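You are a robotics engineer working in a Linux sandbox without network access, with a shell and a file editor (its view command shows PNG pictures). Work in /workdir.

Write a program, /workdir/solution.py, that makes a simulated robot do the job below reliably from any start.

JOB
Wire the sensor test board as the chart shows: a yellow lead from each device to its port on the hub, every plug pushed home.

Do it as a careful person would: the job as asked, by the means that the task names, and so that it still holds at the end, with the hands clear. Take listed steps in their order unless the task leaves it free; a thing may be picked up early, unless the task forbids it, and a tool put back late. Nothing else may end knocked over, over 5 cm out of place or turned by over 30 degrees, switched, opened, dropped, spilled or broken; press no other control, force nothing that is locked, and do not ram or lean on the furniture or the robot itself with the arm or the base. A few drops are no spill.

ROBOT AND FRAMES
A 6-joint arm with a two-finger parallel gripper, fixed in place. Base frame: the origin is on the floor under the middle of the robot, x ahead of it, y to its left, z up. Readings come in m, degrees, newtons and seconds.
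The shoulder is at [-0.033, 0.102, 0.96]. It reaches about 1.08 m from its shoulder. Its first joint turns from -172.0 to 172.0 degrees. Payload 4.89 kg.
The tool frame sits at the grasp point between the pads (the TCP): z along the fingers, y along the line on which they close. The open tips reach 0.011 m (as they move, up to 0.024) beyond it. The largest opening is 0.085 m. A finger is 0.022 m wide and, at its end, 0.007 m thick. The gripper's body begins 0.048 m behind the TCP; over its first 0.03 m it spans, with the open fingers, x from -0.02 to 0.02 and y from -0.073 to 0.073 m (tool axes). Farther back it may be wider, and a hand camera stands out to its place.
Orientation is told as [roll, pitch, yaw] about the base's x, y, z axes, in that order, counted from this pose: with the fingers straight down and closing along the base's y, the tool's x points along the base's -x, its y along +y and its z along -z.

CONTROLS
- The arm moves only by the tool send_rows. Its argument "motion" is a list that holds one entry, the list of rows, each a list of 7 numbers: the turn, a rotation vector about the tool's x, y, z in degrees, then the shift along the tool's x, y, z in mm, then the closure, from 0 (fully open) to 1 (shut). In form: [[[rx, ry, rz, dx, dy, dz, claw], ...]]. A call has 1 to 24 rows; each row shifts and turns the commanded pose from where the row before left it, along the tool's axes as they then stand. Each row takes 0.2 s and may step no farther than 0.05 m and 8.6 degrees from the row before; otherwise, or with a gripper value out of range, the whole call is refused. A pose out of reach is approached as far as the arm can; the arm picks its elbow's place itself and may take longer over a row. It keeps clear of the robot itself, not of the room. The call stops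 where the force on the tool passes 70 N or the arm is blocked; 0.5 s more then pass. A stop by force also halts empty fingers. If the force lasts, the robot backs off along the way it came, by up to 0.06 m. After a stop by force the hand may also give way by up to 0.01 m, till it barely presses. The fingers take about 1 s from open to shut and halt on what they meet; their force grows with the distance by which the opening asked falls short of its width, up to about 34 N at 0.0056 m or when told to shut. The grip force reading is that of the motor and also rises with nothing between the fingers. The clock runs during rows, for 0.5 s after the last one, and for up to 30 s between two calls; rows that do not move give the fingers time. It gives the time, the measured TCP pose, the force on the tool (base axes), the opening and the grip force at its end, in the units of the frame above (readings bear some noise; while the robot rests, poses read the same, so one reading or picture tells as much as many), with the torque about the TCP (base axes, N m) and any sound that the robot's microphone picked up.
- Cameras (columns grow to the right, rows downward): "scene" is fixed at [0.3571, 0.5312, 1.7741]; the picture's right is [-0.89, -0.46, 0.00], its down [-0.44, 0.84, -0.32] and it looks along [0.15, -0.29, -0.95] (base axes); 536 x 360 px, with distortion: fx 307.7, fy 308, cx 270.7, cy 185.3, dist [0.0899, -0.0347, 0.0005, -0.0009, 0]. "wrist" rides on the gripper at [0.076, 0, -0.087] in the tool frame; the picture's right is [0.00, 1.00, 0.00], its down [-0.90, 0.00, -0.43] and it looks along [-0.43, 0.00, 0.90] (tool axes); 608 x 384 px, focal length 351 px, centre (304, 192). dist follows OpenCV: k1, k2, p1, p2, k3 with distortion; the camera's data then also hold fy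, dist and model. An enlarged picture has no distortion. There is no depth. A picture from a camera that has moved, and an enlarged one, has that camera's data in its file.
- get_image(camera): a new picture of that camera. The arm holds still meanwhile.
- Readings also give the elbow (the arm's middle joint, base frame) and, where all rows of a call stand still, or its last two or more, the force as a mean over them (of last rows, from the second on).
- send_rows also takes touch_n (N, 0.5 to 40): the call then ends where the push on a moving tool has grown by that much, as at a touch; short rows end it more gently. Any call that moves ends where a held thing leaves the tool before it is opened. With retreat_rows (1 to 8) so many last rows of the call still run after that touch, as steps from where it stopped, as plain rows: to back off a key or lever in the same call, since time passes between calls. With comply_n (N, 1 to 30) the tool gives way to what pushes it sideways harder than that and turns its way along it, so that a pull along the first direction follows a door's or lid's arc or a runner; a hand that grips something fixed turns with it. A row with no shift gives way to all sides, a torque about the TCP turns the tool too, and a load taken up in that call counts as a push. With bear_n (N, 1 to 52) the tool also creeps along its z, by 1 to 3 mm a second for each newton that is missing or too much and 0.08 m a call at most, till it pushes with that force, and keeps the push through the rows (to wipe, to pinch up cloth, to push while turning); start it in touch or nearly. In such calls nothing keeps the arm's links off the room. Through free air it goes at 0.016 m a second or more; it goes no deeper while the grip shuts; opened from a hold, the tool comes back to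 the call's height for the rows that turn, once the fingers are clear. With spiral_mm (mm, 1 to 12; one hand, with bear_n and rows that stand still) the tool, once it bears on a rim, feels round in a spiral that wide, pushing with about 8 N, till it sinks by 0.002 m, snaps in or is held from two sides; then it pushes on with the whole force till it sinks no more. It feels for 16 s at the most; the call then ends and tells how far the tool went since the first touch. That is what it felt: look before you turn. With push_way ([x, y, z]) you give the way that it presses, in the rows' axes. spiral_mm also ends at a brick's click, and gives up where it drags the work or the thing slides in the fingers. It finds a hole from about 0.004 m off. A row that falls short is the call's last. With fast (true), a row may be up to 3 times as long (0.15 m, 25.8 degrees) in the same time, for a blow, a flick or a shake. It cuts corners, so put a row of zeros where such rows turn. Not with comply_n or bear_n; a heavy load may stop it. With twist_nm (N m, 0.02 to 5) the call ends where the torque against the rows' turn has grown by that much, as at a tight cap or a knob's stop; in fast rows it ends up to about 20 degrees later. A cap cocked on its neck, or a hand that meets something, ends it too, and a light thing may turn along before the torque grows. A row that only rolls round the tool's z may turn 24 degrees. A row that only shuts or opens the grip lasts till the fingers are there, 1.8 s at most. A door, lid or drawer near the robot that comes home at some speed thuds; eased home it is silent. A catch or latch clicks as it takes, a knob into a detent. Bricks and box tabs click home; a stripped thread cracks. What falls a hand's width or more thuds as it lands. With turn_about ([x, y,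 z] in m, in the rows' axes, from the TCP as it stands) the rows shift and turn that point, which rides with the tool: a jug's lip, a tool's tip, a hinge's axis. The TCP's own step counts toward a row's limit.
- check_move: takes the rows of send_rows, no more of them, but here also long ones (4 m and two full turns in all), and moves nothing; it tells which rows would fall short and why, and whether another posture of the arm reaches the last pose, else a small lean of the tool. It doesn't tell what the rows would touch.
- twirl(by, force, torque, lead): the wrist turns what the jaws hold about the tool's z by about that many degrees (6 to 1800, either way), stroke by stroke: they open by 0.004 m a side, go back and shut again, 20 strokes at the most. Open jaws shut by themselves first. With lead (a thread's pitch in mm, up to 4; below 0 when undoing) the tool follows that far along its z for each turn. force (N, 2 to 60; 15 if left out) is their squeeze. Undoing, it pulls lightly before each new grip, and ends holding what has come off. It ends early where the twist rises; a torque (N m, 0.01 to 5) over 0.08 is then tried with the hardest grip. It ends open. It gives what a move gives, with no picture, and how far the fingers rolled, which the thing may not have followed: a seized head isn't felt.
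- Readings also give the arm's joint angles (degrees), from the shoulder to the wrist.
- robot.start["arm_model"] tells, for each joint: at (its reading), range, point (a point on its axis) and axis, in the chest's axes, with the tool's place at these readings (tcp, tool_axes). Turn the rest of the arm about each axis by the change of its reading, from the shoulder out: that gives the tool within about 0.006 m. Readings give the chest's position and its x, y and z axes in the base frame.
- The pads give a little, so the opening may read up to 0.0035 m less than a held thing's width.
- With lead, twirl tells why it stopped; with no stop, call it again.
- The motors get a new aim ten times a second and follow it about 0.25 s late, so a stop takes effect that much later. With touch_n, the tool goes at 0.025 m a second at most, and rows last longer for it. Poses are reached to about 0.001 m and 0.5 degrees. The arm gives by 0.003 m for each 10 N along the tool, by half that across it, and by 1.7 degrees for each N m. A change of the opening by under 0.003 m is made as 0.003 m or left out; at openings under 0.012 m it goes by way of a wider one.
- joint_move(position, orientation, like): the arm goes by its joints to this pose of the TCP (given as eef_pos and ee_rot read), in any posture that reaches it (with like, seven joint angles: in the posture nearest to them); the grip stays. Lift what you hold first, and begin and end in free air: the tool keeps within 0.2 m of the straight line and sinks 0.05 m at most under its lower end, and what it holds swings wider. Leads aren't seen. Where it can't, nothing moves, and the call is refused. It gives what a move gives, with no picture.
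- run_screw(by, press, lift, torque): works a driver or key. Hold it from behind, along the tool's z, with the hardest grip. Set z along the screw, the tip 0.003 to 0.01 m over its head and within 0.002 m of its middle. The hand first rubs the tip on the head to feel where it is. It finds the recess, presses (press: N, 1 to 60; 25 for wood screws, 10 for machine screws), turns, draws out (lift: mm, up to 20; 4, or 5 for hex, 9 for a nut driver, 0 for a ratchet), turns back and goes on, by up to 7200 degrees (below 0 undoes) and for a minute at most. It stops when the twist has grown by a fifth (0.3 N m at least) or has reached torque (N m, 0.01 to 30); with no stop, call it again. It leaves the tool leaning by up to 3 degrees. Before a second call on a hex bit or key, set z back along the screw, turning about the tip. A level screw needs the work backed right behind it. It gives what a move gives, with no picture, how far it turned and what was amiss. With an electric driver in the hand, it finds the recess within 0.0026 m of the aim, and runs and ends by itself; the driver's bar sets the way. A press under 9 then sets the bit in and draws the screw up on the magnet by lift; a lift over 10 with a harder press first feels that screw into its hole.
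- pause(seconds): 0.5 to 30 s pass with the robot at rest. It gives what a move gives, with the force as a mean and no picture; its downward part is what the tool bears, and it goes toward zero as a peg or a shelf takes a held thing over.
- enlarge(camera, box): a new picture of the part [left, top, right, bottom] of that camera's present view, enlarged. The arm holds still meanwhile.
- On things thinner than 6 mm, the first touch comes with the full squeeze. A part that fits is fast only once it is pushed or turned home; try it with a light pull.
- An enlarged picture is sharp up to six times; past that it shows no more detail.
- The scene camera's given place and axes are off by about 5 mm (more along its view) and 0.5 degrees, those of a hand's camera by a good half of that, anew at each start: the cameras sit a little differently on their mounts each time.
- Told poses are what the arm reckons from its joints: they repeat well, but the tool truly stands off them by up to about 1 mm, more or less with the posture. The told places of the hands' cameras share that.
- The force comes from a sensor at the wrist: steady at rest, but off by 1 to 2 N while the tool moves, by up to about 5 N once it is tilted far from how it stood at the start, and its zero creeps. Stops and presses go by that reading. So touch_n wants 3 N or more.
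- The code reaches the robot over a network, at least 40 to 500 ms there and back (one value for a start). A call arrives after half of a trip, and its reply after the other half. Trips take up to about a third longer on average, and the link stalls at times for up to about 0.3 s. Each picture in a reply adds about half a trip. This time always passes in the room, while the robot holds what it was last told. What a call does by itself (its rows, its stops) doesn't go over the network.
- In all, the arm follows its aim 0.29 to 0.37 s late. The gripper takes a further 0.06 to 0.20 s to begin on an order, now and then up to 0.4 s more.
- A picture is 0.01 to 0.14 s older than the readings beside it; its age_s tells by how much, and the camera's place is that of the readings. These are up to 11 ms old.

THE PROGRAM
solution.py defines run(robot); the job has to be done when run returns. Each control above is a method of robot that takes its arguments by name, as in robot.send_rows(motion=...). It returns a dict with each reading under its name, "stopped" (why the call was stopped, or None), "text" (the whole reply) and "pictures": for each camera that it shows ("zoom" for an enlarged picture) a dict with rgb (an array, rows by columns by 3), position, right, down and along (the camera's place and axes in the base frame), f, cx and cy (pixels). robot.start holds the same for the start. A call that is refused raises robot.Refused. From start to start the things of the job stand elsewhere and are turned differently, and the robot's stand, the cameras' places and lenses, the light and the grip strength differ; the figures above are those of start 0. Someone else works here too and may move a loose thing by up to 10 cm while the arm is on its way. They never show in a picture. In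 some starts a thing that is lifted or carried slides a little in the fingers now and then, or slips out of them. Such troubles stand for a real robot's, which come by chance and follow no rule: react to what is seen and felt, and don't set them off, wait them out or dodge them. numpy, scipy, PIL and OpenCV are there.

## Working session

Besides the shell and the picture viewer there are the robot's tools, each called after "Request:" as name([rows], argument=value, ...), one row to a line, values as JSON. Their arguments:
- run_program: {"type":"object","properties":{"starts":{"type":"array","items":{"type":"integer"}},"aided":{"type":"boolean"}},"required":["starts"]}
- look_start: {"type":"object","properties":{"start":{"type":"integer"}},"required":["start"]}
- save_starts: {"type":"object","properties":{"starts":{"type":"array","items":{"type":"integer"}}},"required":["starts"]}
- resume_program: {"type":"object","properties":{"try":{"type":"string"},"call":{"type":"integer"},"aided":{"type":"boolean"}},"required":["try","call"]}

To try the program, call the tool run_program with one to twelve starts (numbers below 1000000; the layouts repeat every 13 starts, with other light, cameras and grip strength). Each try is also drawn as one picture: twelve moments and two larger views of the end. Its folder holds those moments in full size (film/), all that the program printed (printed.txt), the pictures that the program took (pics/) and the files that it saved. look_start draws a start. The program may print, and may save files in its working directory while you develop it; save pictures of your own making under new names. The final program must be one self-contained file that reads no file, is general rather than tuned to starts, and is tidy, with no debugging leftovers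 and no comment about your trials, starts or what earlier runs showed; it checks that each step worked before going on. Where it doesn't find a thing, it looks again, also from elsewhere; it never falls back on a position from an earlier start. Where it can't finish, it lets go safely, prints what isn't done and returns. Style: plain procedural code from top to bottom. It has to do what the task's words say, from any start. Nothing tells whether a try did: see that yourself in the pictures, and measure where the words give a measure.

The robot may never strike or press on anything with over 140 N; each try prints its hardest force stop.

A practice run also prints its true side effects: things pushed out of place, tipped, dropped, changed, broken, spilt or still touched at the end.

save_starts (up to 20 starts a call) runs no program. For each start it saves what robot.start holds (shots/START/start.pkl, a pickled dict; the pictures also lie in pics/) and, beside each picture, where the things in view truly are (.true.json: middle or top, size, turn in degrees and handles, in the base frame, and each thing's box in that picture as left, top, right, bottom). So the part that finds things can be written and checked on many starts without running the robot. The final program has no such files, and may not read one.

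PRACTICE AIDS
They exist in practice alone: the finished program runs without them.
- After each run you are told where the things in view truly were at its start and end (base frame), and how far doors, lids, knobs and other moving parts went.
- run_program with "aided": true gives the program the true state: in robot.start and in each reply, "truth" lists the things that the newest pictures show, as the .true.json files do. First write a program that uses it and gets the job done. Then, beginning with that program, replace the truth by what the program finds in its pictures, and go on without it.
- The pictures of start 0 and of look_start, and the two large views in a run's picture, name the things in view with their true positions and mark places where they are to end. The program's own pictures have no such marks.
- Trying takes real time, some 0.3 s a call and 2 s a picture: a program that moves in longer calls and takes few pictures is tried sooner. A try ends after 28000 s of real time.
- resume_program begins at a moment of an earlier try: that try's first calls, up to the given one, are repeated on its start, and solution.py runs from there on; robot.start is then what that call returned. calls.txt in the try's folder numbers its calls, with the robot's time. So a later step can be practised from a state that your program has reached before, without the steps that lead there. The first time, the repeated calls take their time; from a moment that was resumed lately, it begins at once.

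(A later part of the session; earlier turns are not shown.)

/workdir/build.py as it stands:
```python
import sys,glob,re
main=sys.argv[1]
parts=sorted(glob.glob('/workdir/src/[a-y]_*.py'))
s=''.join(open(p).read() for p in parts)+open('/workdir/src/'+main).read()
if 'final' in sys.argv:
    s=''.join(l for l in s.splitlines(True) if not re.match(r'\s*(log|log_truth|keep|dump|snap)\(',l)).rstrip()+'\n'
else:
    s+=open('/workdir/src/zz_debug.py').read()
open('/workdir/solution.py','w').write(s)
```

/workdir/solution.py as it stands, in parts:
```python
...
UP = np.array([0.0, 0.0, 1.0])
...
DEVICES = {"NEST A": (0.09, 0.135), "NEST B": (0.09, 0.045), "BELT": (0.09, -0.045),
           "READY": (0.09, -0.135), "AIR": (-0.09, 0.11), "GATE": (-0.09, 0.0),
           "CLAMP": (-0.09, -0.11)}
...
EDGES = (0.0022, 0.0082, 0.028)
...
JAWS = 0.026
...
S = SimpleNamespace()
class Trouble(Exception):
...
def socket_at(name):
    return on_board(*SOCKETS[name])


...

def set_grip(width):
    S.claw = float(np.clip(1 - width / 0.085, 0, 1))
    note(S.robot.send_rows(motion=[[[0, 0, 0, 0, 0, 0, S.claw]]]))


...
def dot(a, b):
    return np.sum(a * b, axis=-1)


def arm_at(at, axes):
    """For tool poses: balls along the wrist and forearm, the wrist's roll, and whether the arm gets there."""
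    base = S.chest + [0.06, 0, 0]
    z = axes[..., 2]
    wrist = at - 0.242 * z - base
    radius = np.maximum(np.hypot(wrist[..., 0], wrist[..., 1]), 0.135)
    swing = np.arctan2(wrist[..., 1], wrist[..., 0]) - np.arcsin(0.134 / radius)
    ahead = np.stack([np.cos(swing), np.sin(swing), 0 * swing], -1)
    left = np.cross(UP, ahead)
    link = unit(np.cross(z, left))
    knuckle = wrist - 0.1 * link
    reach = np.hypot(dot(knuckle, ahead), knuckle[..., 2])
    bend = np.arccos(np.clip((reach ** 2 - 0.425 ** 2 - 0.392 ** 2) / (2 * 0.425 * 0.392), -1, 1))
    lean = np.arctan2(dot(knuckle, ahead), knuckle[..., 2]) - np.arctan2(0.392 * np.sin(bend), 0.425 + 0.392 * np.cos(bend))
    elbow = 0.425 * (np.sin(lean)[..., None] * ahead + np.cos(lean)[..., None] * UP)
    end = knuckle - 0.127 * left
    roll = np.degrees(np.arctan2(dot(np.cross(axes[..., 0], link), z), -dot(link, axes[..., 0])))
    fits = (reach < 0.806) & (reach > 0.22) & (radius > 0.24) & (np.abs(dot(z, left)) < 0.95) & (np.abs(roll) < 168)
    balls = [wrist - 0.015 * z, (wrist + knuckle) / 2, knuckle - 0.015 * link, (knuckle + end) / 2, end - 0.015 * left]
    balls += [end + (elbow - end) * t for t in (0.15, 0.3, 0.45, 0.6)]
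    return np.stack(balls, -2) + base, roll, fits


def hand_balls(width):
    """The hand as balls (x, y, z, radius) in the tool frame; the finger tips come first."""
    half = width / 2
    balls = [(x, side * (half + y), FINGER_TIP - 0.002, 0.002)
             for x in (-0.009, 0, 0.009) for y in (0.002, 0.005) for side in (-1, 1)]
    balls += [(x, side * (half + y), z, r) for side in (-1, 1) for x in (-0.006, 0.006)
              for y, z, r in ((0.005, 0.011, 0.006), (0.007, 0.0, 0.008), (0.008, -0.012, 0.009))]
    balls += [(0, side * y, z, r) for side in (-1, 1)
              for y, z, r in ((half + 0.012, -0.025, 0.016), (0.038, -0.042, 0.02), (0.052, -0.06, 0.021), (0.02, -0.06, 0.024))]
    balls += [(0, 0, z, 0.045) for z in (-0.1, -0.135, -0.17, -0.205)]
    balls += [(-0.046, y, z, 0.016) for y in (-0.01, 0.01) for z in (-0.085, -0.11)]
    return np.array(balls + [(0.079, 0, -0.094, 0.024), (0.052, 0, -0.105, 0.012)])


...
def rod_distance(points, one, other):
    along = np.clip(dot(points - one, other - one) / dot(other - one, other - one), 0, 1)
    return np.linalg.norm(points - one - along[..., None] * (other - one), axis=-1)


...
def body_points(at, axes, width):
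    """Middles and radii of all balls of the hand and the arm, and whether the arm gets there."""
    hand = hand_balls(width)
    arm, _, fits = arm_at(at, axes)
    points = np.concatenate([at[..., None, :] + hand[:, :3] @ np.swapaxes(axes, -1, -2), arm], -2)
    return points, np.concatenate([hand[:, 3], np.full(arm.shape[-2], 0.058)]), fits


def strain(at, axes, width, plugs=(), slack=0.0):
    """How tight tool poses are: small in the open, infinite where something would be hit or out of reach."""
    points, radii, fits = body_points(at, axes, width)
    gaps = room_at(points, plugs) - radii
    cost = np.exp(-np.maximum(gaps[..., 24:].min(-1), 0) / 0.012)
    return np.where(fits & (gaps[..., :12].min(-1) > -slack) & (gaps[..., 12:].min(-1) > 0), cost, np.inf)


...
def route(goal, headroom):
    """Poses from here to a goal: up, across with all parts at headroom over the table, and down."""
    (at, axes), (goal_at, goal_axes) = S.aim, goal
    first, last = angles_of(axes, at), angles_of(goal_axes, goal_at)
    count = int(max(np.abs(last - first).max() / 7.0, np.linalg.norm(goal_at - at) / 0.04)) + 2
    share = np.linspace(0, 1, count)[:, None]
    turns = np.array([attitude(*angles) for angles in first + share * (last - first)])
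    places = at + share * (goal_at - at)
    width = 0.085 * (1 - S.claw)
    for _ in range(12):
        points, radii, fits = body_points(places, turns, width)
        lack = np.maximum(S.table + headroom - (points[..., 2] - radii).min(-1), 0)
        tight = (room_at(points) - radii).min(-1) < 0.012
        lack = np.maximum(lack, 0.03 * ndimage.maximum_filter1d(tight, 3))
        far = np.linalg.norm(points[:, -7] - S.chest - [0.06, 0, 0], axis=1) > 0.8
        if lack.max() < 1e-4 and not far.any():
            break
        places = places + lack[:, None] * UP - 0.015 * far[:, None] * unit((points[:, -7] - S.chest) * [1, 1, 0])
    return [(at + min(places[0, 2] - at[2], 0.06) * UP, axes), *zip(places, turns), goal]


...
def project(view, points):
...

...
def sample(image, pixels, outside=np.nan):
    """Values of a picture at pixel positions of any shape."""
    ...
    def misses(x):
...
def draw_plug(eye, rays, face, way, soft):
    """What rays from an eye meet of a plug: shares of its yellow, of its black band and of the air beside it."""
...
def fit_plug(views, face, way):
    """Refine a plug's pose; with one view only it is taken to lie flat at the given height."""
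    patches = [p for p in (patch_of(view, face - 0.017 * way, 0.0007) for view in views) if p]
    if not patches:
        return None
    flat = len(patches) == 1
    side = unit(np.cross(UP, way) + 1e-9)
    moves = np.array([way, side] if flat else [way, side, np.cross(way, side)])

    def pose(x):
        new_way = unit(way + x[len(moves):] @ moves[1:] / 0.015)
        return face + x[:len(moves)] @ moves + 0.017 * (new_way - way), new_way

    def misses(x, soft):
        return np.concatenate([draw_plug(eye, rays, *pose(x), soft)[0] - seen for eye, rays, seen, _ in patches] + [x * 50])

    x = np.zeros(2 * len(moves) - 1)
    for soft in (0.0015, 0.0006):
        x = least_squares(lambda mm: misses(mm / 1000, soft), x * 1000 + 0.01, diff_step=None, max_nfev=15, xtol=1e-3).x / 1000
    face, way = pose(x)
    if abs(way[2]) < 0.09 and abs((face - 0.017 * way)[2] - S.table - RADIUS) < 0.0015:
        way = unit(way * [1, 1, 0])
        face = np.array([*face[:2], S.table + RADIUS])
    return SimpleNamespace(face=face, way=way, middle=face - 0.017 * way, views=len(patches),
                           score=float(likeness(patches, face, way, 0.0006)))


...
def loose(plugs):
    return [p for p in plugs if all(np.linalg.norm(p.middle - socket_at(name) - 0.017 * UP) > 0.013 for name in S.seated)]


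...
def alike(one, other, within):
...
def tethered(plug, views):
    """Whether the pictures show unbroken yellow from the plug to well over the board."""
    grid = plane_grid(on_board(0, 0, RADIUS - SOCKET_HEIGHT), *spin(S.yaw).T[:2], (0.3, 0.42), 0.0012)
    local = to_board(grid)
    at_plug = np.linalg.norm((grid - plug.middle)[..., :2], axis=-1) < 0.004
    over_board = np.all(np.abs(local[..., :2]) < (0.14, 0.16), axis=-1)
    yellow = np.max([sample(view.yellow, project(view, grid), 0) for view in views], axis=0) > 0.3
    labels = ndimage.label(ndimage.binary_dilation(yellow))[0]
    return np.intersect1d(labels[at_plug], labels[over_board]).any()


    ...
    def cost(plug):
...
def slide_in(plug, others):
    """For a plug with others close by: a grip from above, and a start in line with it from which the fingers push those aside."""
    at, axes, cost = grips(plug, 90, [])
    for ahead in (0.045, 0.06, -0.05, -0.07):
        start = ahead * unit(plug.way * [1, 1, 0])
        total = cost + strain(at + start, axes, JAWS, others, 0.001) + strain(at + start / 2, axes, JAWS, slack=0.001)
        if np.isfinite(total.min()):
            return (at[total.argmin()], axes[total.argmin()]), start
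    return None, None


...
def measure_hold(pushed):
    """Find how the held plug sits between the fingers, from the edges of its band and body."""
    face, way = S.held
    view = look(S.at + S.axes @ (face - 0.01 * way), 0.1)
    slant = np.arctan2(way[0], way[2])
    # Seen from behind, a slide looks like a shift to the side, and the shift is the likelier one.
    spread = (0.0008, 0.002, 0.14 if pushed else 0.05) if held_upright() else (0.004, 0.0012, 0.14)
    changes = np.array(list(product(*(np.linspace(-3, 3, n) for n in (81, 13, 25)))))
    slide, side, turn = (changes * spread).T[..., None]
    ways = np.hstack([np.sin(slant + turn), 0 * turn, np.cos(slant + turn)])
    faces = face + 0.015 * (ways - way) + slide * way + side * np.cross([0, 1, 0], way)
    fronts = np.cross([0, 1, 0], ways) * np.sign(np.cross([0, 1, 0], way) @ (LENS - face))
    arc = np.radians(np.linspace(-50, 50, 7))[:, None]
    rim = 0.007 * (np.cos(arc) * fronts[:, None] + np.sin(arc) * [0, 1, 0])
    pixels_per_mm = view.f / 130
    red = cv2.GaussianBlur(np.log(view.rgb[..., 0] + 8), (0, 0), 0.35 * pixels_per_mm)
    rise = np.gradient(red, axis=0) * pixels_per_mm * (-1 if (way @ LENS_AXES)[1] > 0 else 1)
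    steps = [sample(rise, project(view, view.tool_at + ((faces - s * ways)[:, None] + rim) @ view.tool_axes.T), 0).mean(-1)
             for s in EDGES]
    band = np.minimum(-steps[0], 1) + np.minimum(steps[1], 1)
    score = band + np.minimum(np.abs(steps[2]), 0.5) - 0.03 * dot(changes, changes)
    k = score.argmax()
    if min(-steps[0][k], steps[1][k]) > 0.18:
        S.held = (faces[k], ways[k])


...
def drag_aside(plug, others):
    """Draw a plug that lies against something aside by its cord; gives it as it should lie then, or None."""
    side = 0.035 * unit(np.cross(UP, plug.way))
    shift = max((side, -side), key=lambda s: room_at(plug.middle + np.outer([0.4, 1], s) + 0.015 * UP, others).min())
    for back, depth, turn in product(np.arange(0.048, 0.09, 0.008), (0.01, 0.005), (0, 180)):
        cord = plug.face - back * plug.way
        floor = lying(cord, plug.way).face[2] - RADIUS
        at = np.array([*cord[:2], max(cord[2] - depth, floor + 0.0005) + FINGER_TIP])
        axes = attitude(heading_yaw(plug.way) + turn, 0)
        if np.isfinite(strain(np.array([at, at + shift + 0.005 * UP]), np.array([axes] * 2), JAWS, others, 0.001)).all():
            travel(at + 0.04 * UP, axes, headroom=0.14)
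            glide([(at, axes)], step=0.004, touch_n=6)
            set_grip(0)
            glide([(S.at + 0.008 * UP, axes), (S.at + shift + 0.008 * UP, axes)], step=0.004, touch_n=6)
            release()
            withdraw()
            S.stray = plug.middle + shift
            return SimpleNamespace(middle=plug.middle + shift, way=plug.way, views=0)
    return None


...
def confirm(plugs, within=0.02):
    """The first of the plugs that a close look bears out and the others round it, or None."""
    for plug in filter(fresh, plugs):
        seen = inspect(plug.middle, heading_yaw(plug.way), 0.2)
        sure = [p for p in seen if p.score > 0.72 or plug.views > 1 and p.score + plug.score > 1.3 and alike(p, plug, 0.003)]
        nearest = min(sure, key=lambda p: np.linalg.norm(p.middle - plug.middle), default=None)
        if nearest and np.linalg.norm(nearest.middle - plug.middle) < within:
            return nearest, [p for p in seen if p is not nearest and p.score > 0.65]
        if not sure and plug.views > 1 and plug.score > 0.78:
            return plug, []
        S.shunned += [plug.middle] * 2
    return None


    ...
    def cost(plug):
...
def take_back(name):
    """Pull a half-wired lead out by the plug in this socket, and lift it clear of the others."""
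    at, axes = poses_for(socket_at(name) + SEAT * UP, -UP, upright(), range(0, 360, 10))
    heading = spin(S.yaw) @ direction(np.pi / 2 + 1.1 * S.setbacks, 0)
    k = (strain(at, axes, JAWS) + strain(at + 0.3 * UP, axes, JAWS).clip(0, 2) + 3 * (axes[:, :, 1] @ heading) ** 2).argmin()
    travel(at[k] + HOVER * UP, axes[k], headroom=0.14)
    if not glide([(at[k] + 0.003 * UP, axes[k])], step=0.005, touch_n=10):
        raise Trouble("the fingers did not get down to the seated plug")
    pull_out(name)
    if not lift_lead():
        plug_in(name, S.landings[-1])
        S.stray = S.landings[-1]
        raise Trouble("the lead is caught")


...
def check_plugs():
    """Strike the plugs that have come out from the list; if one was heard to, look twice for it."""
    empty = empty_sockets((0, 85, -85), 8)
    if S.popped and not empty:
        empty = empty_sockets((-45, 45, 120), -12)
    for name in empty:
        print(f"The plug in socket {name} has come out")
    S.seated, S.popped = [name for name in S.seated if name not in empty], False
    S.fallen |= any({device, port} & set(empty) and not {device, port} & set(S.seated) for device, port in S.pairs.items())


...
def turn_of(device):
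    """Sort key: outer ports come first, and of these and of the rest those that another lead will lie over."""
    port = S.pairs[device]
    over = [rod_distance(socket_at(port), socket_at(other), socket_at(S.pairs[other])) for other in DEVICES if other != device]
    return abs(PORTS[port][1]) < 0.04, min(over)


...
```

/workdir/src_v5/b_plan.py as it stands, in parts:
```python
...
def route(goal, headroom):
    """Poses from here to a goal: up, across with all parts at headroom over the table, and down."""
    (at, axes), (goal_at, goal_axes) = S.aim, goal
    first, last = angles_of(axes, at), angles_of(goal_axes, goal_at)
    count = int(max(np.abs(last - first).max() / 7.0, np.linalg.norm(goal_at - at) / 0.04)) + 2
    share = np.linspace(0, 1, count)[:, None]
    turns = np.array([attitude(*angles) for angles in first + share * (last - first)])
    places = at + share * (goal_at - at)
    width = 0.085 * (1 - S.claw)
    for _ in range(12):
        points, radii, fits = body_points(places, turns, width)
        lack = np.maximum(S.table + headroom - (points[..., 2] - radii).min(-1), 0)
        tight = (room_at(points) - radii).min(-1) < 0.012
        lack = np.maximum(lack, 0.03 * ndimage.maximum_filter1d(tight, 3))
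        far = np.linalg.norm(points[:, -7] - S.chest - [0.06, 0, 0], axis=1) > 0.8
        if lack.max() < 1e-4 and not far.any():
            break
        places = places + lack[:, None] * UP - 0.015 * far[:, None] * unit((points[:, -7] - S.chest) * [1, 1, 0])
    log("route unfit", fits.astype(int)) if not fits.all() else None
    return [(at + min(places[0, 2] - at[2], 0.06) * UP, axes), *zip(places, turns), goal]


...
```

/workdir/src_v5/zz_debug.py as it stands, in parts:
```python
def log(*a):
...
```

```bash
cd /workdir && python3 - <<'E'
import glob
def rep(a,b):
    hits=[p for p in glob.glob('src/[a-y]_*.py')+['src/z_main.py'] if a in open(p).read()]
    assert len(hits)==1,(a,hits)
    s=open(hits[0]).read(); assert s.count(a)==1,a
    open(hits[0],'w').write(s.replace(a,b))
rep("""    lean = np.arctan2(dot(knuckle, ahead), knuckle[..., 2]) - np.arctan2(0.392 * np.sin(bend), 0.425 + 0.392 * np.cos(bend))
""","""    lean = np.arctan2(dot(knuckle, ahead), knuckle[..., 2])
    lean = lean - np.arctan2(0.392 * np.sin(bend), 0.425 + 0.392 * np.cos(bend))
""")
rep("""    balls += [(0, side * y, z, r) for side in (-1, 1)
              for y, z, r in ((half + 0.012, -0.025, 0.016), (0.038, -0.042, 0.02), (0.052, -0.06, 0.021), (0.02, -0.06, 0.024))]
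""","""    balls += [(0, side * y, z, r) for side in (-1, 1)
              for y, z, r in ((half + 0.012, -0.025, 0.016), (0.038, -0.042, 0.02),
                              (0.052, -0.06, 0.021), (0.02, -0.06, 0.024))]
""")
rep("""        points, radii, fits = body_points(places, turns, width)
""","""        points, radii, _ = body_points(places, turns, width)
""")
rep("""    log("route unfit", fits.astype(int)) if not fits.all() else None
""","")
rep("""        return np.concatenate([draw_plug(eye, rays, *pose(x), soft)[0] - seen for eye, rays, seen, _ in patches] + [x * 50])
""","""        gaps = [draw_plug(eye, rays, *pose(x), soft)[0] - seen for eye, rays, seen, _ in patches]
        return np.concatenate(gaps + [x * 50])
""")
rep("least_squares(lambda mm: misses(mm / 1000, soft), x * 1000 + 0.01, diff_step=None, max_nfev=15, xtol=1e-3)","least_squares(lambda mm: misses(mm / 1000, soft), x * 1000 + 0.01, max_nfev=15, xtol=1e-3)")
rep("""    return [p for p in plugs if all(np.linalg.norm(p.middle - socket_at(name) - 0.017 * UP) > 0.013 for name in S.seated)]
""","""    \"\"\"Those of the plugs that do not stand in a socket.\"\"\"
    return [p for p in plugs
            if all(np.linalg.norm(p.middle - socket_at(name) - 0.017 * UP) > 0.013 for name in S.seated)]
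""")
rep('''"""For a plug with others close by: a grip from above, and a start in line with it from which the fingers push those aside."""''','''"""For a plug with others close by: a grip from above, and a start from which the fingers push those aside."""''')
rep("""    steps = [sample(rise, project(view, view.tool_at + ((faces - s * ways)[:, None] + rim) @ view.tool_axes.T), 0).mean(-1)
             for s in EDGES]
""","""    edges = [view.tool_at + ((faces - s * ways)[:, None] + rim) @ view.tool_axes.T for s in EDGES]
    steps = [sample(rise, project(view, edge), 0).mean(-1) for edge in edges]
""")
rep("""        if np.isfinite(strain(np.array([at, at + shift + 0.005 * UP]), np.array([axes] * 2), JAWS, others, 0.001)).all():
""","""        if all(np.isfinite(strain(place, axes, JAWS, others, 0.001)) for place in (at, at + shift + 0.005 * UP)):
""")
rep("""        sure = [p for p in seen if p.score > 0.72 or plug.views > 1 and p.score + plug.score > 1.3 and alike(p, plug, 0.003)]
""","""        sure = [p for p in seen
                if p.score > 0.72 or plug.views > 1 and p.score + plug.score > 1.3 and alike(p, plug, 0.003)]
""")
rep("""    k = (strain(at, axes, JAWS) + strain(at + 0.3 * UP, axes, JAWS).clip(0, 2) + 3 * (axes[:, :, 1] @ heading) ** 2).argmin()
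""","""    cost = strain(at, axes, JAWS) + strain(at + 0.3 * UP, axes, JAWS).clip(0, 2) + 3 * (axes[:, :, 1] @ heading) ** 2
    k = cost.argmin()
""")
rep("""    S.fallen |= any({device, port} & set(empty) and not {device, port} & set(S.seated) for device, port in S.pairs.items())
""","""    S.fallen |= any(set(pair) & set(empty) and not set(pair) & set(S.seated) for pair in S.pairs.items())
""")
rep("""    over = [rod_distance(socket_at(port), socket_at(other), socket_at(S.pairs[other])) for other in DEVICES if other != device]
""","""    over = [rod_distance(socket_at(port), socket_at(other), socket_at(S.pairs[other]))
            for other in DEVICES if other != device]
""")
rep("""    over_board = np.all(np.abs(local[..., :2]) < (0.14, 0.16), axis=-1)
""","""    inside = np.all(np.abs(local[..., :2]) < (0.14, 0.16), axis=-1)
""")
rep("labels[over_board]","labels[inside]")
rep("""def set_grip(width):
""","""def set_grip(width):
    \"\"\"Open or shut the fingers to a width.\"\"\"
""")
E
python3 build.py z_main.py final && python3 -m py_compile solution.py && python3 unused.py; sed -n 120,130p solution.py; sed -n 1425,1470p solution.py; cat src/zz_debug.py; cat off.py | head -40
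```

```text
unused top ['run']
shadows glide {'n'}
shadows read_chart {'n'}
shadows insertions {'n'}
shadows measure_hold {'n'}
S write only set() S read only set()
long lines []
    """Open or shut the fingers to a width."""
    S.claw = float(np.clip(1 - width / 0.085, 0, 1))
    note(S.robot.send_rows(motion=[[[0, 0, 0, 0, 0, 0, S.claw]]]))


def holding():
    return S.claw == 1 and 0.009 < S.reply["grip_width"] < 0.0175


# ---------------------------------------------------------------- keeping clear

def turn_of(device):
    """Sort key: outer ports come first, and of these and of the rest those that another lead will lie over."""
    port = S.pairs[device]
    over = [rod_distance(socket_at(port), socket_at(other), socket_at(S.pairs[other]))
            for other in DEVICES if other != device]
    return abs(PORTS[port][1]) < 0.04, min(over)


def work():
    """Wire the devices in turn: a lead that is half in comes first, one that would not go in comes last."""
    failures = dict.fromkeys(DEVICES, 0)
    for _ in range(16):
        todo = [device for device in unfinished() if failures[device] < 2]
        if not todo:
            return
        device = min(todo, key=lambda d: (failures[d], d not in half_wired(), turn_of(d)))
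        connect(device, S.pairs[device])
        failures[device] += device in unfinished()
        if S.popped or not unfinished():
            check_plugs()


def run(robot):
    S.robot, S.chest, S.focal = robot, np.array(robot.start["chest position"]), robot.start["pictures"]["wrist"]["f"]
    S.table, S.origin, S.chart, S.pairs = S.chest[2] - 0.22, None, None, {}
    S.mount, S.balance = np.zeros(6), np.ones(3)
    S.claw, S.held, S.heard, S.popped = 0.0, None, "", False
    S.seated, S.sides, S.resting, S.stray, S.fallen = [], {}, [], None, False
    S.setbacks, S.attempt = 0, 0
    note(robot.start)
    S.aim = (S.at, S.axes)
    try:
        survey_board()
        S.pairs = read_chart()
        set_grip(JAWS)
        take_stock(-1)
        work()
    except (Trouble, robot.Refused) as trouble:
        print("Stopped:", trouble)
        S.aim = (S.at, S.axes)
        with suppress(robot.Refused):
            let_go()
    for device in unfinished():
        print("Not done: the lead of", device)


def log(*a):
    with open("log.txt", "a") as f:
        print(f"[{S.reply['time_s'] if hasattr(S, 'reply') else 0:.0f}]", *a, file=f)


def dump(name='S.pkl'):
    import pickle
    pickle.dump({k: v for k, v in vars(S).items() if k != 'robot'}, open(name, 'wb'))


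def snap(tag):
    from PIL import Image
    if not hasattr(S, 'scene'):
        S.scene = {k: v for k, v in S.robot.get_image(camera='scene')['pictures']['scene'].items() if k != 'rgb'}
    p = S.scene
    d = S.origin - p['position']; z = d @ p['along']
    u = p['cx'] + p['f'] * (d @ p['right']) / z; v = p['cy'] + p['f'] * (d @ p['down']) / z; w = p['f'] * 0.4 / z
    r = S.robot.enlarge(camera='scene', box=[max(0, int(u - w)), max(0, int(v - w * .67)), min(536, int(u + w)), min(360, int(v + w * .67))])
    Image.fromarray(r['pictures']['zoom']['rgb']).save(f"s{S.reply['time_s']:04.0f}_{tag}.png")


def keep(tag, data):
    import pickle
    pickle.dump(data, open(f"k{S.reply['time_s']:04.0f}_{tag}.pkl", 'wb'))


def resume(robot, path, **more):
    import pickle
    vars(S).update(pickle.load(open('/workdir/runs/' + path, 'rb')))
    S.robot = robot
    vars(S).update(more)
    note(robot.start)
    S.aim = (S.at, S.axes)


def log_truth():
    truth = S.robot.get_image(camera="scene").get("truth") or []
    log("TRUTH", sorted((round(t["centre"][2], 4), t.get("tilt")) for t in truth if "plug" in str(t.get("name"))))
import json,pickle,numpy as np,importlib.util,cv2
from PIL import Image
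def load(path='/workdir/solution.py'):
    sp=importlib.util.spec_from_file_location('sol',path); m=importlib.util.module_from_spec(sp); sp.loader.exec_module(m)
    vars(m.S).update(mount=np.zeros(6),focal=350.8,seated=[],chart=None,balance=np.ones(3),chest=np.array([0,0,.96]),claw=0.65,at=None,axes=None,aim=None); return m
def pic(f):
    d=json.load(open(f[:-4]+'.json')); d['rgb']=np.array(Image.open(f).convert('RGB')); return d
def overlay(m,v,plugs,yellow=False):
    im=v.rgb.astype(np.uint8).copy()
    if yellow: im=np.repeat((m.yellow_of(v.rgb)*255).astype(np.uint8)[...,None],3,2)
    uv=np.indices(im.shape[:2])[::-1].reshape(2,-1).T+0.5; rays=m.sight_line(v,uv)
    for p in plugs:
        c=m.project(v,p.middle); near=np.linalg.norm(uv-c,axis=1)<v.f*0.035/np.linalg.norm(p.middle-v.at)
        if not near.any(): continue
        P=np.zeros(len(uv)); P[near]=m.draw_plug(v.at,rays[near],p.face,p.way,0.0002)[0]
        cs,_=cv2.findContours((P.reshape(im.shape[:2])>0.5).astype(np.uint8),cv2.RETR_LIST,cv2.CHAIN_APPROX_NONE)
        cv2.drawContours(im,cs,-1,(255,0,0),1); cv2.putText(im,'%.2f'%p.score,(int(c[0])+8,int(c[1])-8),0,0.4,(255,0,255),1)
    return im
```

Request:
run_program(starts=[501,502,503,504,505,506,507,508,509,510,511,512])

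```text
start 501: the program ran to its end; ended at 1017 s after 550 calls; force stops 0; side effects: none; picture: runs/035_start501/film.png
truly, at the start (base frame, m): yellow lead middle [0.453, 0.705, 0.743]; yellow plug middle [0.421, 0.609, 0.747], turned -1.0 degrees; yellow plug middle [0.46, 0.604, 0.747], turned 163.0 degrees; yellow lead middle [0.581, 0.694, 0.745]; yellow plug middle [0.52, 0.611, 0.747], turned 154.0 degrees; yellow plug middle [0.557, 0.596, 0.747], turned 162.0 degrees; yellow lead middle [0.608, 0.643, 0.743]; yellow plug middle [0.6, 0.542, 0.747], turned 16.0 degrees; yellow plug middle [0.639, 0.546, 0.747], turned 176.0 degrees; yellow lead middle [0.741, 0.687, 0.743]; yellow plug middle [0.687, 0.601, 0.747], turned -14.0 degrees; yellow plug middle [0.725, 0.587, 0.747], turned 150.0 degrees; yellow lead middle [0.437, -0.04, 0.743]; yellow plug middle [0.426, 0.062, 0.747], turned 3.0 degrees; yellow plug middle [0.466, 0.058, 0.747], turned 161.0 degrees; yellow lead middle [0.592, -0.082, 0.743]
truly, at the end (base frame, m): yellow lead middle [0.562, 0.35, 0.823]; yellow plug middle [0.527, 0.376, 0.792], turned -74.0 degrees; yellow plug middle [0.595, 0.266, 0.792], turned -4.0 degrees; yellow lead middle [0.519, 0.384, 0.813]; yellow plug middle [0.527, 0.289, 0.792], turned -49.0 degrees; yellow plug middle [0.595, 0.445, 0.792], turned 132.0 degrees; yellow lead middle [0.54, 0.402, 0.805]; yellow plug middle [0.483, 0.376, 0.792], turned -101.0 degrees; yellow plug middle [0.595, 0.355, 0.792], turned 96.0 degrees; yellow lead middle [0.465, 0.403, 0.807]; yellow plug middle [0.483, 0.332, 0.792], turned -126.0 degrees; yellow plug middle [0.415, 0.42, 0.792], turned -126.0 degrees; yellow lead middle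 [0.562, 0.239, 0.821]; yellow plug middle [0.595, 0.175, 0.792], turned -180.0 degrees; yellow plug middle [0.483, 0.288, 0.792], turned -81.0 degrees; yellow lead middle [0.468, 0.233, 0.839]

start 502: the program ran to its end; ended at 1043 s after 573 calls; force stops 0; side effects: none; picture: runs/035_start502/film.png
truly, at the start (base frame, m): yellow lead middle [0.403, 0.503, 0.743]; yellow plug middle [0.366, 0.408, 0.747], turned -3.0 degrees; yellow plug middle [0.405, 0.401, 0.747], turned 161.0 degrees; yellow lead middle [0.559, 0.496, 0.743]; yellow plug middle [0.499, 0.413, 0.747], turned -18.0 degrees; yellow plug middle [0.536, 0.397, 0.747], turned 147.0 degrees; yellow lead middle [0.642, 0.517, 0.743]; yellow plug middle [0.594, 0.427, 0.747], turned -10.0 degrees; yellow plug middle [0.632, 0.415, 0.747], turned 154.0 degrees; yellow lead middle [0.725, 0.503, 0.743]; yellow plug middle [0.682, 0.411, 0.747], turned -7.0 degrees; yellow plug middle [0.721, 0.401, 0.747], turned 157.0 degrees; yellow lead middle [0.414, -0.193, 0.743]; yellow plug middle [0.388, -0.094, 0.747], turned 12.0 degrees; yellow plug middle [0.428, -0.091, 0.747], turned 170.0 degrees; yellow lead middle [0.496, -0.239, 0.743]
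truly, at the end (base frame, m): yellow lead middle [0.594, 0.218, 0.837]; yellow plug middle [0.595, 0.295, 0.792], turned 63.0 degrees; yellow plug middle [0.527, 0.138, 0.792], turned -136.0 degrees; yellow lead middle [0.578, 0.185, 0.832]; yellow plug middle [0.527, 0.226, 0.792], turned -79.0 degrees; yellow plug middle [0.595, 0.115, 0.792], turned -18.0 degrees; yellow lead middle [0.524, 0.172, 0.814]; yellow plug middle [0.483, 0.226, 0.792], turned -122.0 degrees; yellow plug middle [0.595, 0.205, 0.792], turned 27.0 degrees; yellow lead middle [0.462, 0.254, 0.805]; yellow plug middle [0.483, 0.182, 0.792], turned -124.0 degrees; yellow plug middle [0.415, 0.27, 0.792], turned -154.0 degrees; yellow lead middle [0.56, 0.091, 0.811]; yellow plug middle [0.595, 0.025, 0.792], turned 169.0 degrees; yellow plug middle [0.483, 0.138, 0.792], turned -80.0 degrees; yellow lead middle [0.43, 0.082, 0.808]

start 503: the program ran to its end; ended at 1802 s after 841 calls; force stops 0; side effects: none; picture: runs/035_start503/film.png
truly, at the start (base frame, m): yellow lead middle [0.456, 0.632, 0.743]; yellow plug middle [0.475, 0.532, 0.747], turned 29.0 degrees; yellow plug middle [0.512, 0.547, 0.747], turned -167.0 degrees; yellow lead middle [0.619, 0.64, 0.744]; yellow plug middle [0.565, 0.553, 0.747], turned 23.0 degrees; yellow plug middle [0.603, 0.54, 0.747], turned -113.0 degrees; yellow lead middle [0.656, 0.612, 0.744]; yellow plug middle [0.646, 0.51, 0.747], turned -175.0 degrees; yellow plug middle [0.686, 0.515, 0.747], turned -175.0 degrees; yellow lead middle [0.734, 0.661, 0.743]; yellow plug middle [0.738, 0.559, 0.747], turned 20.0 degrees; yellow plug middle [0.777, 0.568, 0.747], turned -175.0 degrees; yellow lead middle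 [0.481, -0.106, 0.743]; yellow plug middle [0.434, -0.016, 0.747], turned 25.0 degrees; yellow plug middle [0.472, -0.004, 0.747], turned 72.0 degrees; yellow lead middle [0.538, -0.083, 0.743]
truly, at the end (base frame, m): yellow lead middle [0.573, 0.275, 0.802]; yellow plug middle [0.645, 0.215, 0.792], turned -114.0 degrees; yellow plug middle [0.577, 0.326, 0.792], turned -80.0 degrees; yellow lead middle [0.584, 0.33, 0.837]; yellow plug middle [0.577, 0.238, 0.793], turned 131.0 degrees; yellow plug middle [0.645, 0.395, 0.792], turned -56.0 degrees; yellow lead middle [0.567, 0.34, 0.804]; yellow plug middle [0.532, 0.326, 0.793], turned 12.0 degrees; yellow plug middle [0.645, 0.305, 0.792], turned -64.0 degrees; yellow lead middle [0.518, 0.357, 0.816]; yellow plug middle [0.533, 0.281, 0.792], turned -118.0 degrees; yellow plug middle [0.465, 0.37, 0.792], turned -144.0 degrees; yellow lead middle [0.555, 0.192, 0.83]; yellow plug middle [0.465, 0.15, 0.792], turned 95.0 degrees; yellow plug middle [0.577, 0.283, 0.793], turned -101.0 degrees; yellow lead middle [0.611, 0.185, 0.837]
GATE: the plug cannot be brought to its socket as it is held
NEST B: the plug is no longer where it was seen
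NEST B: the plug is no longer where it was seen
NEST B: the lead's free plug was not found

start 504: the program ran to its end; ended at 2112 s after 988 calls; force stops 0; side effects: none; picture: runs/035_start504/film.png
truly, at the start (base frame, m): yellow lead middle [0.447, 0.63, 0.743]; yellow plug middle [0.462, 0.53, 0.747], turned 28.0 degrees; yellow plug middle [0.499, 0.543, 0.747], turned -168.0 degrees; yellow lead middle [0.639, 0.656, 0.743]; yellow plug middle [0.594, 0.564, 0.747], turned -8.0 degrees; yellow plug middle [0.632, 0.554, 0.747], turned 156.0 degrees; yellow lead middle [0.783, 0.503, 0.743]; yellow plug middle [0.811, 0.405, 0.747], turned 38.0 degrees; yellow plug middle [0.847, 0.424, 0.747], turned -166.0 degrees; yellow lead middle [0.756, 0.635, 0.743]; yellow plug middle [0.781, 0.536, 0.747], turned 32.0 degrees; yellow plug middle [0.819, 0.555, 0.747], turned -164.0 degrees; yellow lead middle [0.559, -0.129, 0.743]; yellow plug middle [0.538, -0.029, 0.747], turned 9.0 degrees; yellow plug middle [0.578, -0.029, 0.747], turned 167.0 degrees; yellow lead middle [0.661, -0.072, 0.743]
truly, at the end (base frame, m): yellow lead middle [0.617, 0.272, 0.808]; yellow plug middle [0.695, 0.215, 0.792], turned -113.0 degrees; yellow plug middle [0.627, 0.326, 0.792], turned -70.0 degrees; yellow lead middle [0.563, 0.353, 0.806]; yellow plug middle [0.583, 0.282, 0.792], turned -128.0 degrees; yellow plug middle [0.515, 0.37, 0.792], turned -148.0 degrees; yellow lead middle [0.683, 0.307, 0.863]; yellow plug middle [0.695, 0.394, 0.793], turned 71.0 degrees; yellow plug middle [0.627, 0.238, 0.792], turned -46.0 degrees; yellow lead middle [0.641, 0.367, 0.835]; yellow plug middle [0.583, 0.326, 0.793], turned -95.0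 degrees; yellow plug middle [0.695, 0.305, 0.792], turned 9.0 degrees; yellow lead middle [0.553, 0.184, 0.797]; yellow plug middle [0.515, 0.26, 0.792], turned 0.0 degrees; yellow plug middle [0.583, 0.193, 0.792], turned -72.0 degrees; yellow lead middle [0.65, 0.18, 0.811]
READY: the plug did not go home

start 505: the program ran to its end; ended at 1101 s after 564 calls; force stops 0; side effects: none; picture: runs/035_start505/film.png
truly, at the start (base frame, m): yellow lead middle [0.455, 0.565, 0.743]; yellow plug middle [0.46, 0.464, 0.747], turned 21.0 degrees; yellow plug middle [0.499, 0.474, 0.747], turned -175.0 degrees; yellow lead middle [0.557, 0.567, 0.743]; yellow plug middle [0.546, 0.466, 0.747], turned 12.0 degrees; yellow plug middle [0.586, 0.47, 0.747], turned 176.0 degrees; yellow lead middle [0.689, 0.573, 0.743]; yellow plug middle [0.629, 0.491, 0.747], turned -18.0 degrees; yellow plug middle [0.665, 0.474, 0.747], turned 146.0 degrees; yellow lead middle [0.769, 0.582, 0.743]; yellow plug middle [0.72, 0.493, 0.747], turned -11.0 degrees; yellow plug middle [0.757, 0.481, 0.747], turned 153.0 degrees; yellow lead middle [0.56, -0.144, 0.743]; yellow plug middle [0.496, -0.064, 0.747], turned 36.0 degrees; yellow plug middle [0.532, -0.046, 0.747], turned -166.0 degrees; yellow lead middle [0.656, -0.14, 0.743]
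truly, at the end (base frame, m): yellow lead middle [0.57, 0.21, 0.809]; yellow plug middle [0.644, 0.166, 0.793], turned -113.0 degrees; yellow plug middle [0.577, 0.275, 0.792], turned -80.0 degrees; yellow lead middle [0.568, 0.232, 0.811]; yellow plug middle [0.533, 0.276, 0.792], turned -109.0 degrees; yellow plug middle [0.645, 0.255, 0.792], turned 34.0 degrees; yellow lead middle [0.607, 0.278, 0.818]; yellow plug middle [0.577, 0.188, 0.792], turned -130.0 degrees; yellow plug middle [0.645, 0.345, 0.792], turned 146.0 degrees; yellow lead middle [0.514, 0.303, 0.806]; yellow plug middle [0.533, 0.232, 0.792], turned -123.0 degrees; yellow plug middle [0.465, 0.32, 0.792], turned -138.0 degrees; yellow lead middle [0.615, 0.14, 0.817]; yellow plug middle [0.645, 0.075, 0.792], turned 170.0 degrees; yellow plug middle [0.533, 0.188, 0.792], turned -78.0 degrees; yellow lead middle [0.513, 0.139, 0.807]

start 506: the program ran to its end; ended at 989 s after 519 calls; force stops 0; side effects: none; picture: runs/035_start506/film.png
truly, at the start (base frame, m): yellow lead middle [0.432, 0.673, 0.743]; yellow plug middle [0.426, 0.571, 0.747], turned 14.0 degrees; yellow plug middle [0.465, 0.577, 0.747], turned 179.0 degrees; yellow lead middle [0.544, 0.652, 0.743]; yellow plug middle [0.546, 0.55, 0.747], turned 19.0 degrees; yellow plug middle [0.585, 0.559, 0.747], turned -176.0 degrees; yellow lead middle [0.635, 0.649, 0.743]; yellow plug middle [0.625, 0.548, 0.747], turned 12.0 degrees; yellow plug middle [0.664, 0.552, 0.747], turned 176.0 degrees; yellow lead middle [0.784, 0.659, 0.743]; yellow plug middle [0.75, 0.564, 0.747], turned -2.0 degrees; yellow plug middle [0.789, 0.558, 0.747], turned 162.0 degrees; yellow lead middle [0.498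, -0.048, 0.743]; yellow plug middle [0.486, 0.054, 0.747], turned 4.0 degrees; yellow plug middle [0.526, 0.051, 0.747], turned 162.0 degrees; yellow lead middle [0.598, -0.022, 0.743]
truly, at the end (base frame, m): yellow lead middle [0.57, 0.324, 0.806]; yellow plug middle [0.645, 0.265, 0.792], turned -114.0 degrees; yellow plug middle [0.577, 0.376, 0.792], turned -72.0 degrees; yellow lead middle [0.582, 0.38, 0.873]; yellow plug middle [0.533, 0.376, 0.793], turned -111.0 degrees; yellow plug middle [0.645, 0.355, 0.792], turned 17.0 degrees; yellow lead middle [0.57, 0.379, 0.811]; yellow plug middle [0.577, 0.289, 0.792], turned -38.0 degrees; yellow plug middle [0.645, 0.445, 0.792], turned 123.0 degrees; yellow lead middle [0.511, 0.403, 0.805]; yellow plug middle [0.533, 0.332, 0.792], turned -124.0 degrees; yellow plug middle [0.465, 0.42, 0.792], turned -155.0 degrees; yellow lead middle [0.486, 0.226, 0.814]; yellow plug middle [0.465, 0.31, 0.792], turned 2.0 degrees; yellow plug middle [0.533, 0.244, 0.792], turned -73.0 degrees; yellow lead middle [0.556, 0.198, 0.827]

start 507: the program ran to its end; ended at 1014 s after 519 calls; force stops 0; side effects: none; picture: runs/035_start507/film.png
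truly, at the start (base frame, m): yellow lead middle [0.498, 0.583, 0.743]; yellow plug middle [0.48, 0.483, 0.747], turned 8.0 degrees; yellow plug middle [0.52, 0.483, 0.747], turned 172.0 degrees; yellow lead middle [0.587, 0.556, 0.743]; yellow plug middle [0.556, 0.459, 0.747], turned 0.0 degrees; yellow plug middle [0.596, 0.454, 0.747], turned 165.0 degrees; yellow lead middle [0.689, 0.566, 0.743]; yellow plug middle [0.644, 0.475, 0.747], turned -9.0 degrees; yellow plug middle [0.682, 0.465, 0.747], turned 156.0 degrees; yellow lead middle [0.813, 0.547, 0.743]; yellow plug middle [0.767, 0.456, 0.747], turned -9.0 degrees; yellow plug middle [0.805, 0.446, 0.747], turned 155.0 degrees; yellow lead middle [0.517, -0.128, 0.743]; yellow plug middle [0.517, -0.026, 0.747], turned -3.0 degrees; yellow plug middle [0.556, -0.033, 0.747], turned 155.0 degrees; yellow lead middle [0.604, -0.138, 0.743]
truly, at the end (base frame, m): yellow lead middle [0.651, 0.243, 0.817]; yellow plug middle [0.645, 0.165, 0.792], turned -95.0 degrees; yellow plug middle [0.578, 0.276, 0.792], turned -88.0 degrees; yellow lead middle [0.623, 0.259, 0.823]; yellow plug middle [0.534, 0.276, 0.792], turned -110.0 degrees; yellow plug middle [0.645, 0.255, 0.792], turned 146.0 degrees; yellow lead middle [0.573, 0.274, 0.809]; yellow plug middle [0.577, 0.188, 0.792], turned -32.0 degrees; yellow plug middle [0.645, 0.344, 0.792], turned 150.0 degrees; yellow lead middle [0.513, 0.302, 0.805]; yellow plug middle [0.533, 0.232, 0.792], turned -130.0 degrees; yellow plug middle [0.465, 0.32, 0.792], turned -155.0 degrees; yellow lead middle [0.511, 0.139, 0.819]; yellow plug middle [0.533, 0.144, 0.792], turned -80.0 degrees; yellow plug middle [0.465, 0.21, 0.792], turned -81.0 degrees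; yellow lead middle [0.554, 0.099, 0.822]

start 508: the program ran to its end; ended at 1082 s after 560 calls; force stops 0; side effects: none; picture: runs/035_start508/film.png
truly, at the start (base frame, m): yellow lead middle [0.573, 0.546, 0.743]; yellow plug middle [0.592, 0.446, 0.747], turned 29.0 degrees; yellow plug middle [0.629, 0.461, 0.747], turned -167.0 degrees; yellow lead middle [0.684, 0.577, 0.743]; yellow plug middle [0.709, 0.479, 0.747], turned 32.0 degrees; yellow plug middle [0.745, 0.496, 0.747], turned -163.0 degrees; yellow lead middle [0.915, 0.49, 0.743]; yellow plug middle [0.914, 0.388, 0.747], turned 17.0 degrees; yellow plug middle [0.953, 0.396, 0.747], turned -178.0 degrees; yellow lead middle [0.812, 0.545, 0.743]; yellow plug middle [0.786, 0.447, 0.747], turned 3.0 degrees; yellow plug middle [0.826, 0.444, 0.747], turned 167.0 degrees; yellow lead middle [0.575, -0.136, 0.743]; yellow plug middle [0.606, -0.039, 0.747], turned -20.0 degrees; yellow plug middle [0.641, -0.058, 0.747], turned 138.0 degrees; yellow lead middle [0.78, -0.168, 0.745]
truly, at the end (base frame, m): yellow lead middle [0.749, 0.306, 0.817]; yellow plug middle [0.795, 0.255, 0.792], turned -70.0 degrees; yellow plug middle [0.683, 0.276, 0.792], turned -111.0 degrees; yellow lead middle [0.795, 0.246, 0.832]; yellow plug middle [0.727, 0.276, 0.792], turned -81.0 degrees; yellow plug middle [0.795, 0.165, 0.792], turned -49.0 degrees; yellow lead middle [0.667, 0.295, 0.877]; yellow plug middle [0.683, 0.232, 0.792], turned -127.0 degrees; yellow plug middle [0.616, 0.32, 0.792], turned -58.0 degrees; yellow lead middle [0.722, 0.276, 0.809]; yellow plug middle [0.727, 0.188, 0.792], turned -41.0 degrees; yellow plug middle [0.795, 0.345,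 0.792], turned 134.0 degrees; yellow lead middle [0.762, 0.139, 0.817]; yellow plug middle [0.795, 0.075, 0.792], turned 170.0 degrees; yellow plug middle [0.683, 0.188, 0.792], turned -82.0 degrees; yellow lead middle [0.655, 0.126, 0.835]
CLAMP: the plug is no longer where it was seen

start 509: the program ran to its end; ended at 919 s after 515 calls; force stops 0; side effects: none; picture: runs/035_start509/film.png
truly, at the start (base frame, m): yellow lead middle [0.496, 0.655, 0.743]; yellow plug middle [0.494, 0.554, 0.747], turned 17.0 degrees; yellow plug middle [0.533, 0.561, 0.747], turned -179.0 degrees; yellow lead middle [0.611, 0.664, 0.743]; yellow plug middle [0.599, 0.563, 0.747], turned 11.0 degrees; yellow plug middle [0.639, 0.567, 0.747], turned 176.0 degrees; yellow lead middle [0.678, 0.658, 0.743]; yellow plug middle [0.68, 0.556, 0.747], turned 19.0 degrees; yellow plug middle [0.719, 0.565, 0.747], turned -177.0 degrees; yellow lead middle [0.771, 0.649, 0.743]; yellow plug middle [0.754, 0.549, 0.747], turned 8.0 degrees; yellow plug middle [0.794, 0.55, 0.747], turned 173.0 degrees; yellow lead middle [0.494, -0.042, 0.743]; yellow plug middle [0.525, 0.055, 0.747], turned -21.0 degrees; yellow plug middle [0.561, 0.036, 0.747], turned 137.0 degrees; yellow lead middle [0.639, -0.025, 0.743]
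truly, at the end (base frame, m): yellow lead middle [0.693, 0.314, 0.828]; yellow plug middle [0.695, 0.265, 0.792], turned -114.0 degrees; yellow plug middle [0.627, 0.376, 0.792], turned -81.0 degrees; yellow lead middle [0.637, 0.41, 0.816]; yellow plug middle [0.583, 0.376, 0.792], turned -59.0 degrees; yellow plug middle [0.695, 0.355, 0.792], turned 19.0 degrees; yellow lead middle [0.62, 0.378, 0.813]; yellow plug middle [0.627, 0.288, 0.792], turned -33.0 degrees; yellow plug middle [0.695, 0.445, 0.792], turned 132.0 degrees; yellow lead middle [0.562, 0.403, 0.805]; yellow plug middle [0.583, 0.332, 0.792], turned -126.0 degrees; yellow plug middle [0.515, 0.42, 0.792], turned -158.0 degrees; yellow lead middle [0.537, 0.226, 0.811]; yellow plug middle [0.515, 0.309, 0.792], turned 1.0 degrees; yellow plug middle [0.583, 0.244, 0.792], turned -71.0 degrees; yellow lead middle [0.606, 0.198, 0.826]

start 510: the program ran to its end; ended at 1142 s after 515 calls; force stops 0; side effects: none; picture: runs/035_start510/film.png
truly, at the start (base frame, m): yellow lead middle [0.513, 0.546, 0.743]; yellow plug middle [0.545, 0.45, 0.747], turned 36.0 degrees; yellow plug middle [0.58, 0.469, 0.747], turned -160.0 degrees; yellow lead middle [0.653, 0.593, 0.743]; yellow plug middle [0.657, 0.491, 0.747], turned 20.0 degrees; yellow plug middle [0.696, 0.5, 0.747], turned -176.0 degrees; yellow lead middle [0.76, 0.541, 0.743]; yellow plug middle [0.743, 0.44, 0.747], turned 8.0 degrees; yellow plug middle [0.783, 0.441, 0.747], turned 173.0 degrees; yellow lead middle [0.877, 0.563, 0.743]; yellow plug middle [0.88, 0.461, 0.747], turned 20.0 degrees; yellow plug middle [0.919, 0.47, 0.747], turned -176.0 degrees; yellow lead middle [0.649,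 -0.154, 0.743]; yellow plug middle [0.624, -0.055, 0.747], turned 12.0 degrees; yellow plug middle [0.664, -0.053, 0.747], turned 169.0 degrees; yellow lead middle [0.709, -0.16, 0.743]
truly, at the end (base frame, m): yellow lead middle [0.701, 0.306, 0.82]; yellow plug middle [0.745, 0.255, 0.792], turned -73.0 degrees; yellow plug middle [0.633, 0.276, 0.792], turned -117.0 degrees; yellow lead middle [0.744, 0.245, 0.836]; yellow plug middle [0.678, 0.276, 0.792], turned -80.0 degrees; yellow plug middle [0.745, 0.165, 0.792], turned -45.0 degrees; yellow lead middle [0.67, 0.276, 0.811]; yellow plug middle [0.677, 0.188, 0.792], turned -38.0 degrees; yellow plug middle [0.745, 0.345, 0.792], turned 109.0 degrees; yellow lead middle [0.611, 0.302, 0.804]; yellow plug middle [0.633, 0.232, 0.792], turned -128.0 degrees; yellow plug middle [0.566, 0.32, 0.792], turned -162.0 degrees; yellow lead middle [0.617, 0.132, 0.834]; yellow plug middle [0.633, 0.144, 0.792], turned -80.0 degrees; yellow plug middle [0.566, 0.21, 0.793], turned -74.0 degrees; yellow lead middle [0.655, 0.097, 0.833]

start 511: the program ran to its end; ended at 1126 s after 575 calls; force stops 0; side effects: none; picture: runs/035_start511/film.png
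truly, at the start (base frame, m): yellow lead middle [0.362, 0.682, 0.743]; yellow plug middle [0.39, 0.585, 0.747], turned 34.0 degrees; yellow plug middle [0.426, 0.603, 0.747], turned -162.0 degrees; yellow lead middle [0.508, 0.677, 0.743]; yellow plug middle [0.506, 0.575, 0.747], turned 17.0 degrees; yellow plug middle [0.545, 0.582, 0.747], turned -179.0 degrees; yellow lead middle [0.653, 0.686, 0.743]; yellow plug middle [0.601, 0.598, 0.747], turned -14.0 degrees; yellow plug middle [0.638, 0.585, 0.747], turned 149.0 degrees; yellow lead middle [0.718, 0.692, 0.743]; yellow plug middle [0.7, 0.592, 0.747], turned 9.0 degrees; yellow plug middle [0.74, 0.593, 0.747], turned 174.0 degrees; yellow lead middle [0.43, -0.062, 0.743]; yellow plug middle [0.435, 0.04, 0.747], turned -6.0 degrees; yellow plug middle [0.474, 0.03, 0.747], turned 152.0 degrees; yellow lead middle [0.601, -0.052, 0.743]
truly, at the end (base frame, m): yellow lead middle [0.528, 0.334, 0.817]; yellow plug middle [0.595, 0.265, 0.792], turned -115.0 degrees; yellow plug middle [0.527, 0.376, 0.792], turned -80.0 degrees; yellow lead middle [0.524, 0.34, 0.822]; yellow plug middle [0.483, 0.376, 0.792], turned -104.0 degrees; yellow plug middle [0.595, 0.355, 0.792], turned 34.0 degrees; yellow lead middle [0.518, 0.383, 0.812]; yellow plug middle [0.526, 0.289, 0.793], turned -46.0 degrees; yellow plug middle [0.595, 0.445, 0.792], turned 100.0 degrees; yellow lead middle [0.459, 0.384, 0.801]; yellow plug middle [0.482, 0.332, 0.793], turned -160.0 degrees; yellow plug middle [0.415, 0.42, 0.792], turned -147.0 degrees; yellow lead middle [0.557, 0.235, 0.813]; yellow plug middle [0.595, 0.175, 0.792], turned 180.0 degrees; yellow plug middle [0.483, 0.288, 0.792], turned -81.0 degrees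; yellow lead middle [0.471, 0.234, 0.83]

start 512: the program ran to its end; ended at 1192 s after 535 calls; force stops 0; side effects: none; picture: runs/035_start512/film.png
truly, at the start (base frame, m): yellow lead middle [0.529, 0.626, 0.743]; yellow plug middle [0.493, 0.531, 0.747], turned -2.0 degrees; yellow plug middle [0.533, 0.525, 0.747], turned 162.0 degrees; yellow lead middle [0.617, 0.649, 0.743]; yellow plug middle [0.597, 0.546, 0.747], turned 21.0 degrees; yellow plug middle [0.626, 0.554, 0.747], turned 26.0 degrees; yellow lead middle [0.7, 0.598, 0.743]; yellow plug middle [0.688, 0.498, 0.747], turned 84.0 degrees; yellow plug middle [0.727, 0.499, 0.747], turned 158.0 degrees; yellow lead middle [0.792, 0.586, 0.743]; yellow plug middle [0.827, 0.491, 0.747], turned 38.0 degrees; yellow plug middle [0.861, 0.512, 0.747], turned -158.0 degrees; yellow lead middle [0.625, -0.099, 0.744]; yellow plug middle [0.553, -0.028, 0.747], turned 36.0 degrees; yellow plug middle [0.585, -0.004, 0.747], turned -1.0 degrees; yellow lead middle [0.653, -0.081, 0.744]
truly, at the end (base frame, m): yellow lead middle [0.691, 0.293, 0.829]; yellow plug middle [0.627, 0.326, 0.792], turned -73.0 degrees; yellow plug middle [0.695, 0.215, 0.792], turned -29.0 degrees; yellow lead middle [0.618, 0.351, 0.829]; yellow plug middle [0.583, 0.326, 0.792], turned -59.0 degrees; yellow plug middle [0.695, 0.305, 0.792], turned 13.0 degrees; yellow lead middle [0.616, 0.334, 0.83]; yellow plug middle [0.626, 0.239, 0.793], turned -41.0 degrees; yellow plug middle [0.695, 0.395, 0.792], turned 19.0 degrees; yellow lead middle [0.548, 0.349, 0.812]; yellow plug middle [0.583, 0.282, 0.792], turned -120.0 degrees; yellow plug middle [0.515, 0.37, 0.792], turned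 -172.0 degrees; yellow lead middle [0.538, 0.187, 0.81]; yellow plug middle [0.583, 0.194, 0.792], turned -77.0 degrees; yellow plug middle [0.515, 0.26, 0.792], turned -70.0 degrees; yellow lead middle [0.656, 0.193, 0.801]
```

```bash
cd /workdir && ls runs/035_start503 runs/035_start503/film && ls runs/035_start503/pics | tail -8 && for d in runs/035_*; do echo $d; cat $d/printed.txt; done; cat mont.py
```

```text
runs/035_start503:
calls.txt
film
film.png
pics
printed.txt
solution.py

runs/035_start503/film:
00_0s.png
01_58s.png
02_109s.png
03_161s.png
04_261s.png
05_410s.png
06_630s.png
07_835s.png
08_1033s.png
09_1214s.png
10_1497s.png
11_1802s.png
892_zoom.json
892_zoom.png
901_zoom.json
901_zoom.png
903_zoom.json
903_zoom.png
906_zoom.json
906_zoom.png
runs/035_start501
runs/035_start502
runs/035_start503
GATE: the plug cannot be brought to its socket as it is held
NEST B: the plug is no longer where it was seen
NEST B: the plug is no longer where it was seen
NEST B: the lead's free plug was not found
runs/035_start504
READY: the plug did not go home
runs/035_start505
runs/035_start506
runs/035_start507
runs/035_start508
CLAMP: the plug is no longer where it was seen
runs/035_start509
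runs/035_start510
runs/035_start511
runs/035_start512
import sys
from PIL import Image, ImageDraw
def mont(files,out,cols=2,scale=1.0):
    ims=[Image.open(f).convert('RGB') for f in files]
    w=int(max(i.width for i in ims)*scale);h=int(max(i.height for i in ims)*scale)
    W=Image.new('RGB',(w*cols,h*((len(ims)+cols-1)//cols)))
    for k,i in enumerate(ims):
        i=i.resize((int(i.width*scale),int(i.height*scale)),Image.LANCZOS)
        ImageDraw.Draw(i).text((2,2),files[k].split('/')[-1],fill=(255,0,255))
        W.paste(i,(w*(k%cols),h*(k//cols)))
    W.save(out)
if __name__=='__main__': mont(sys.argv[4:],sys.argv[1],int(sys.argv[2]),float(sys.argv[3]))
```

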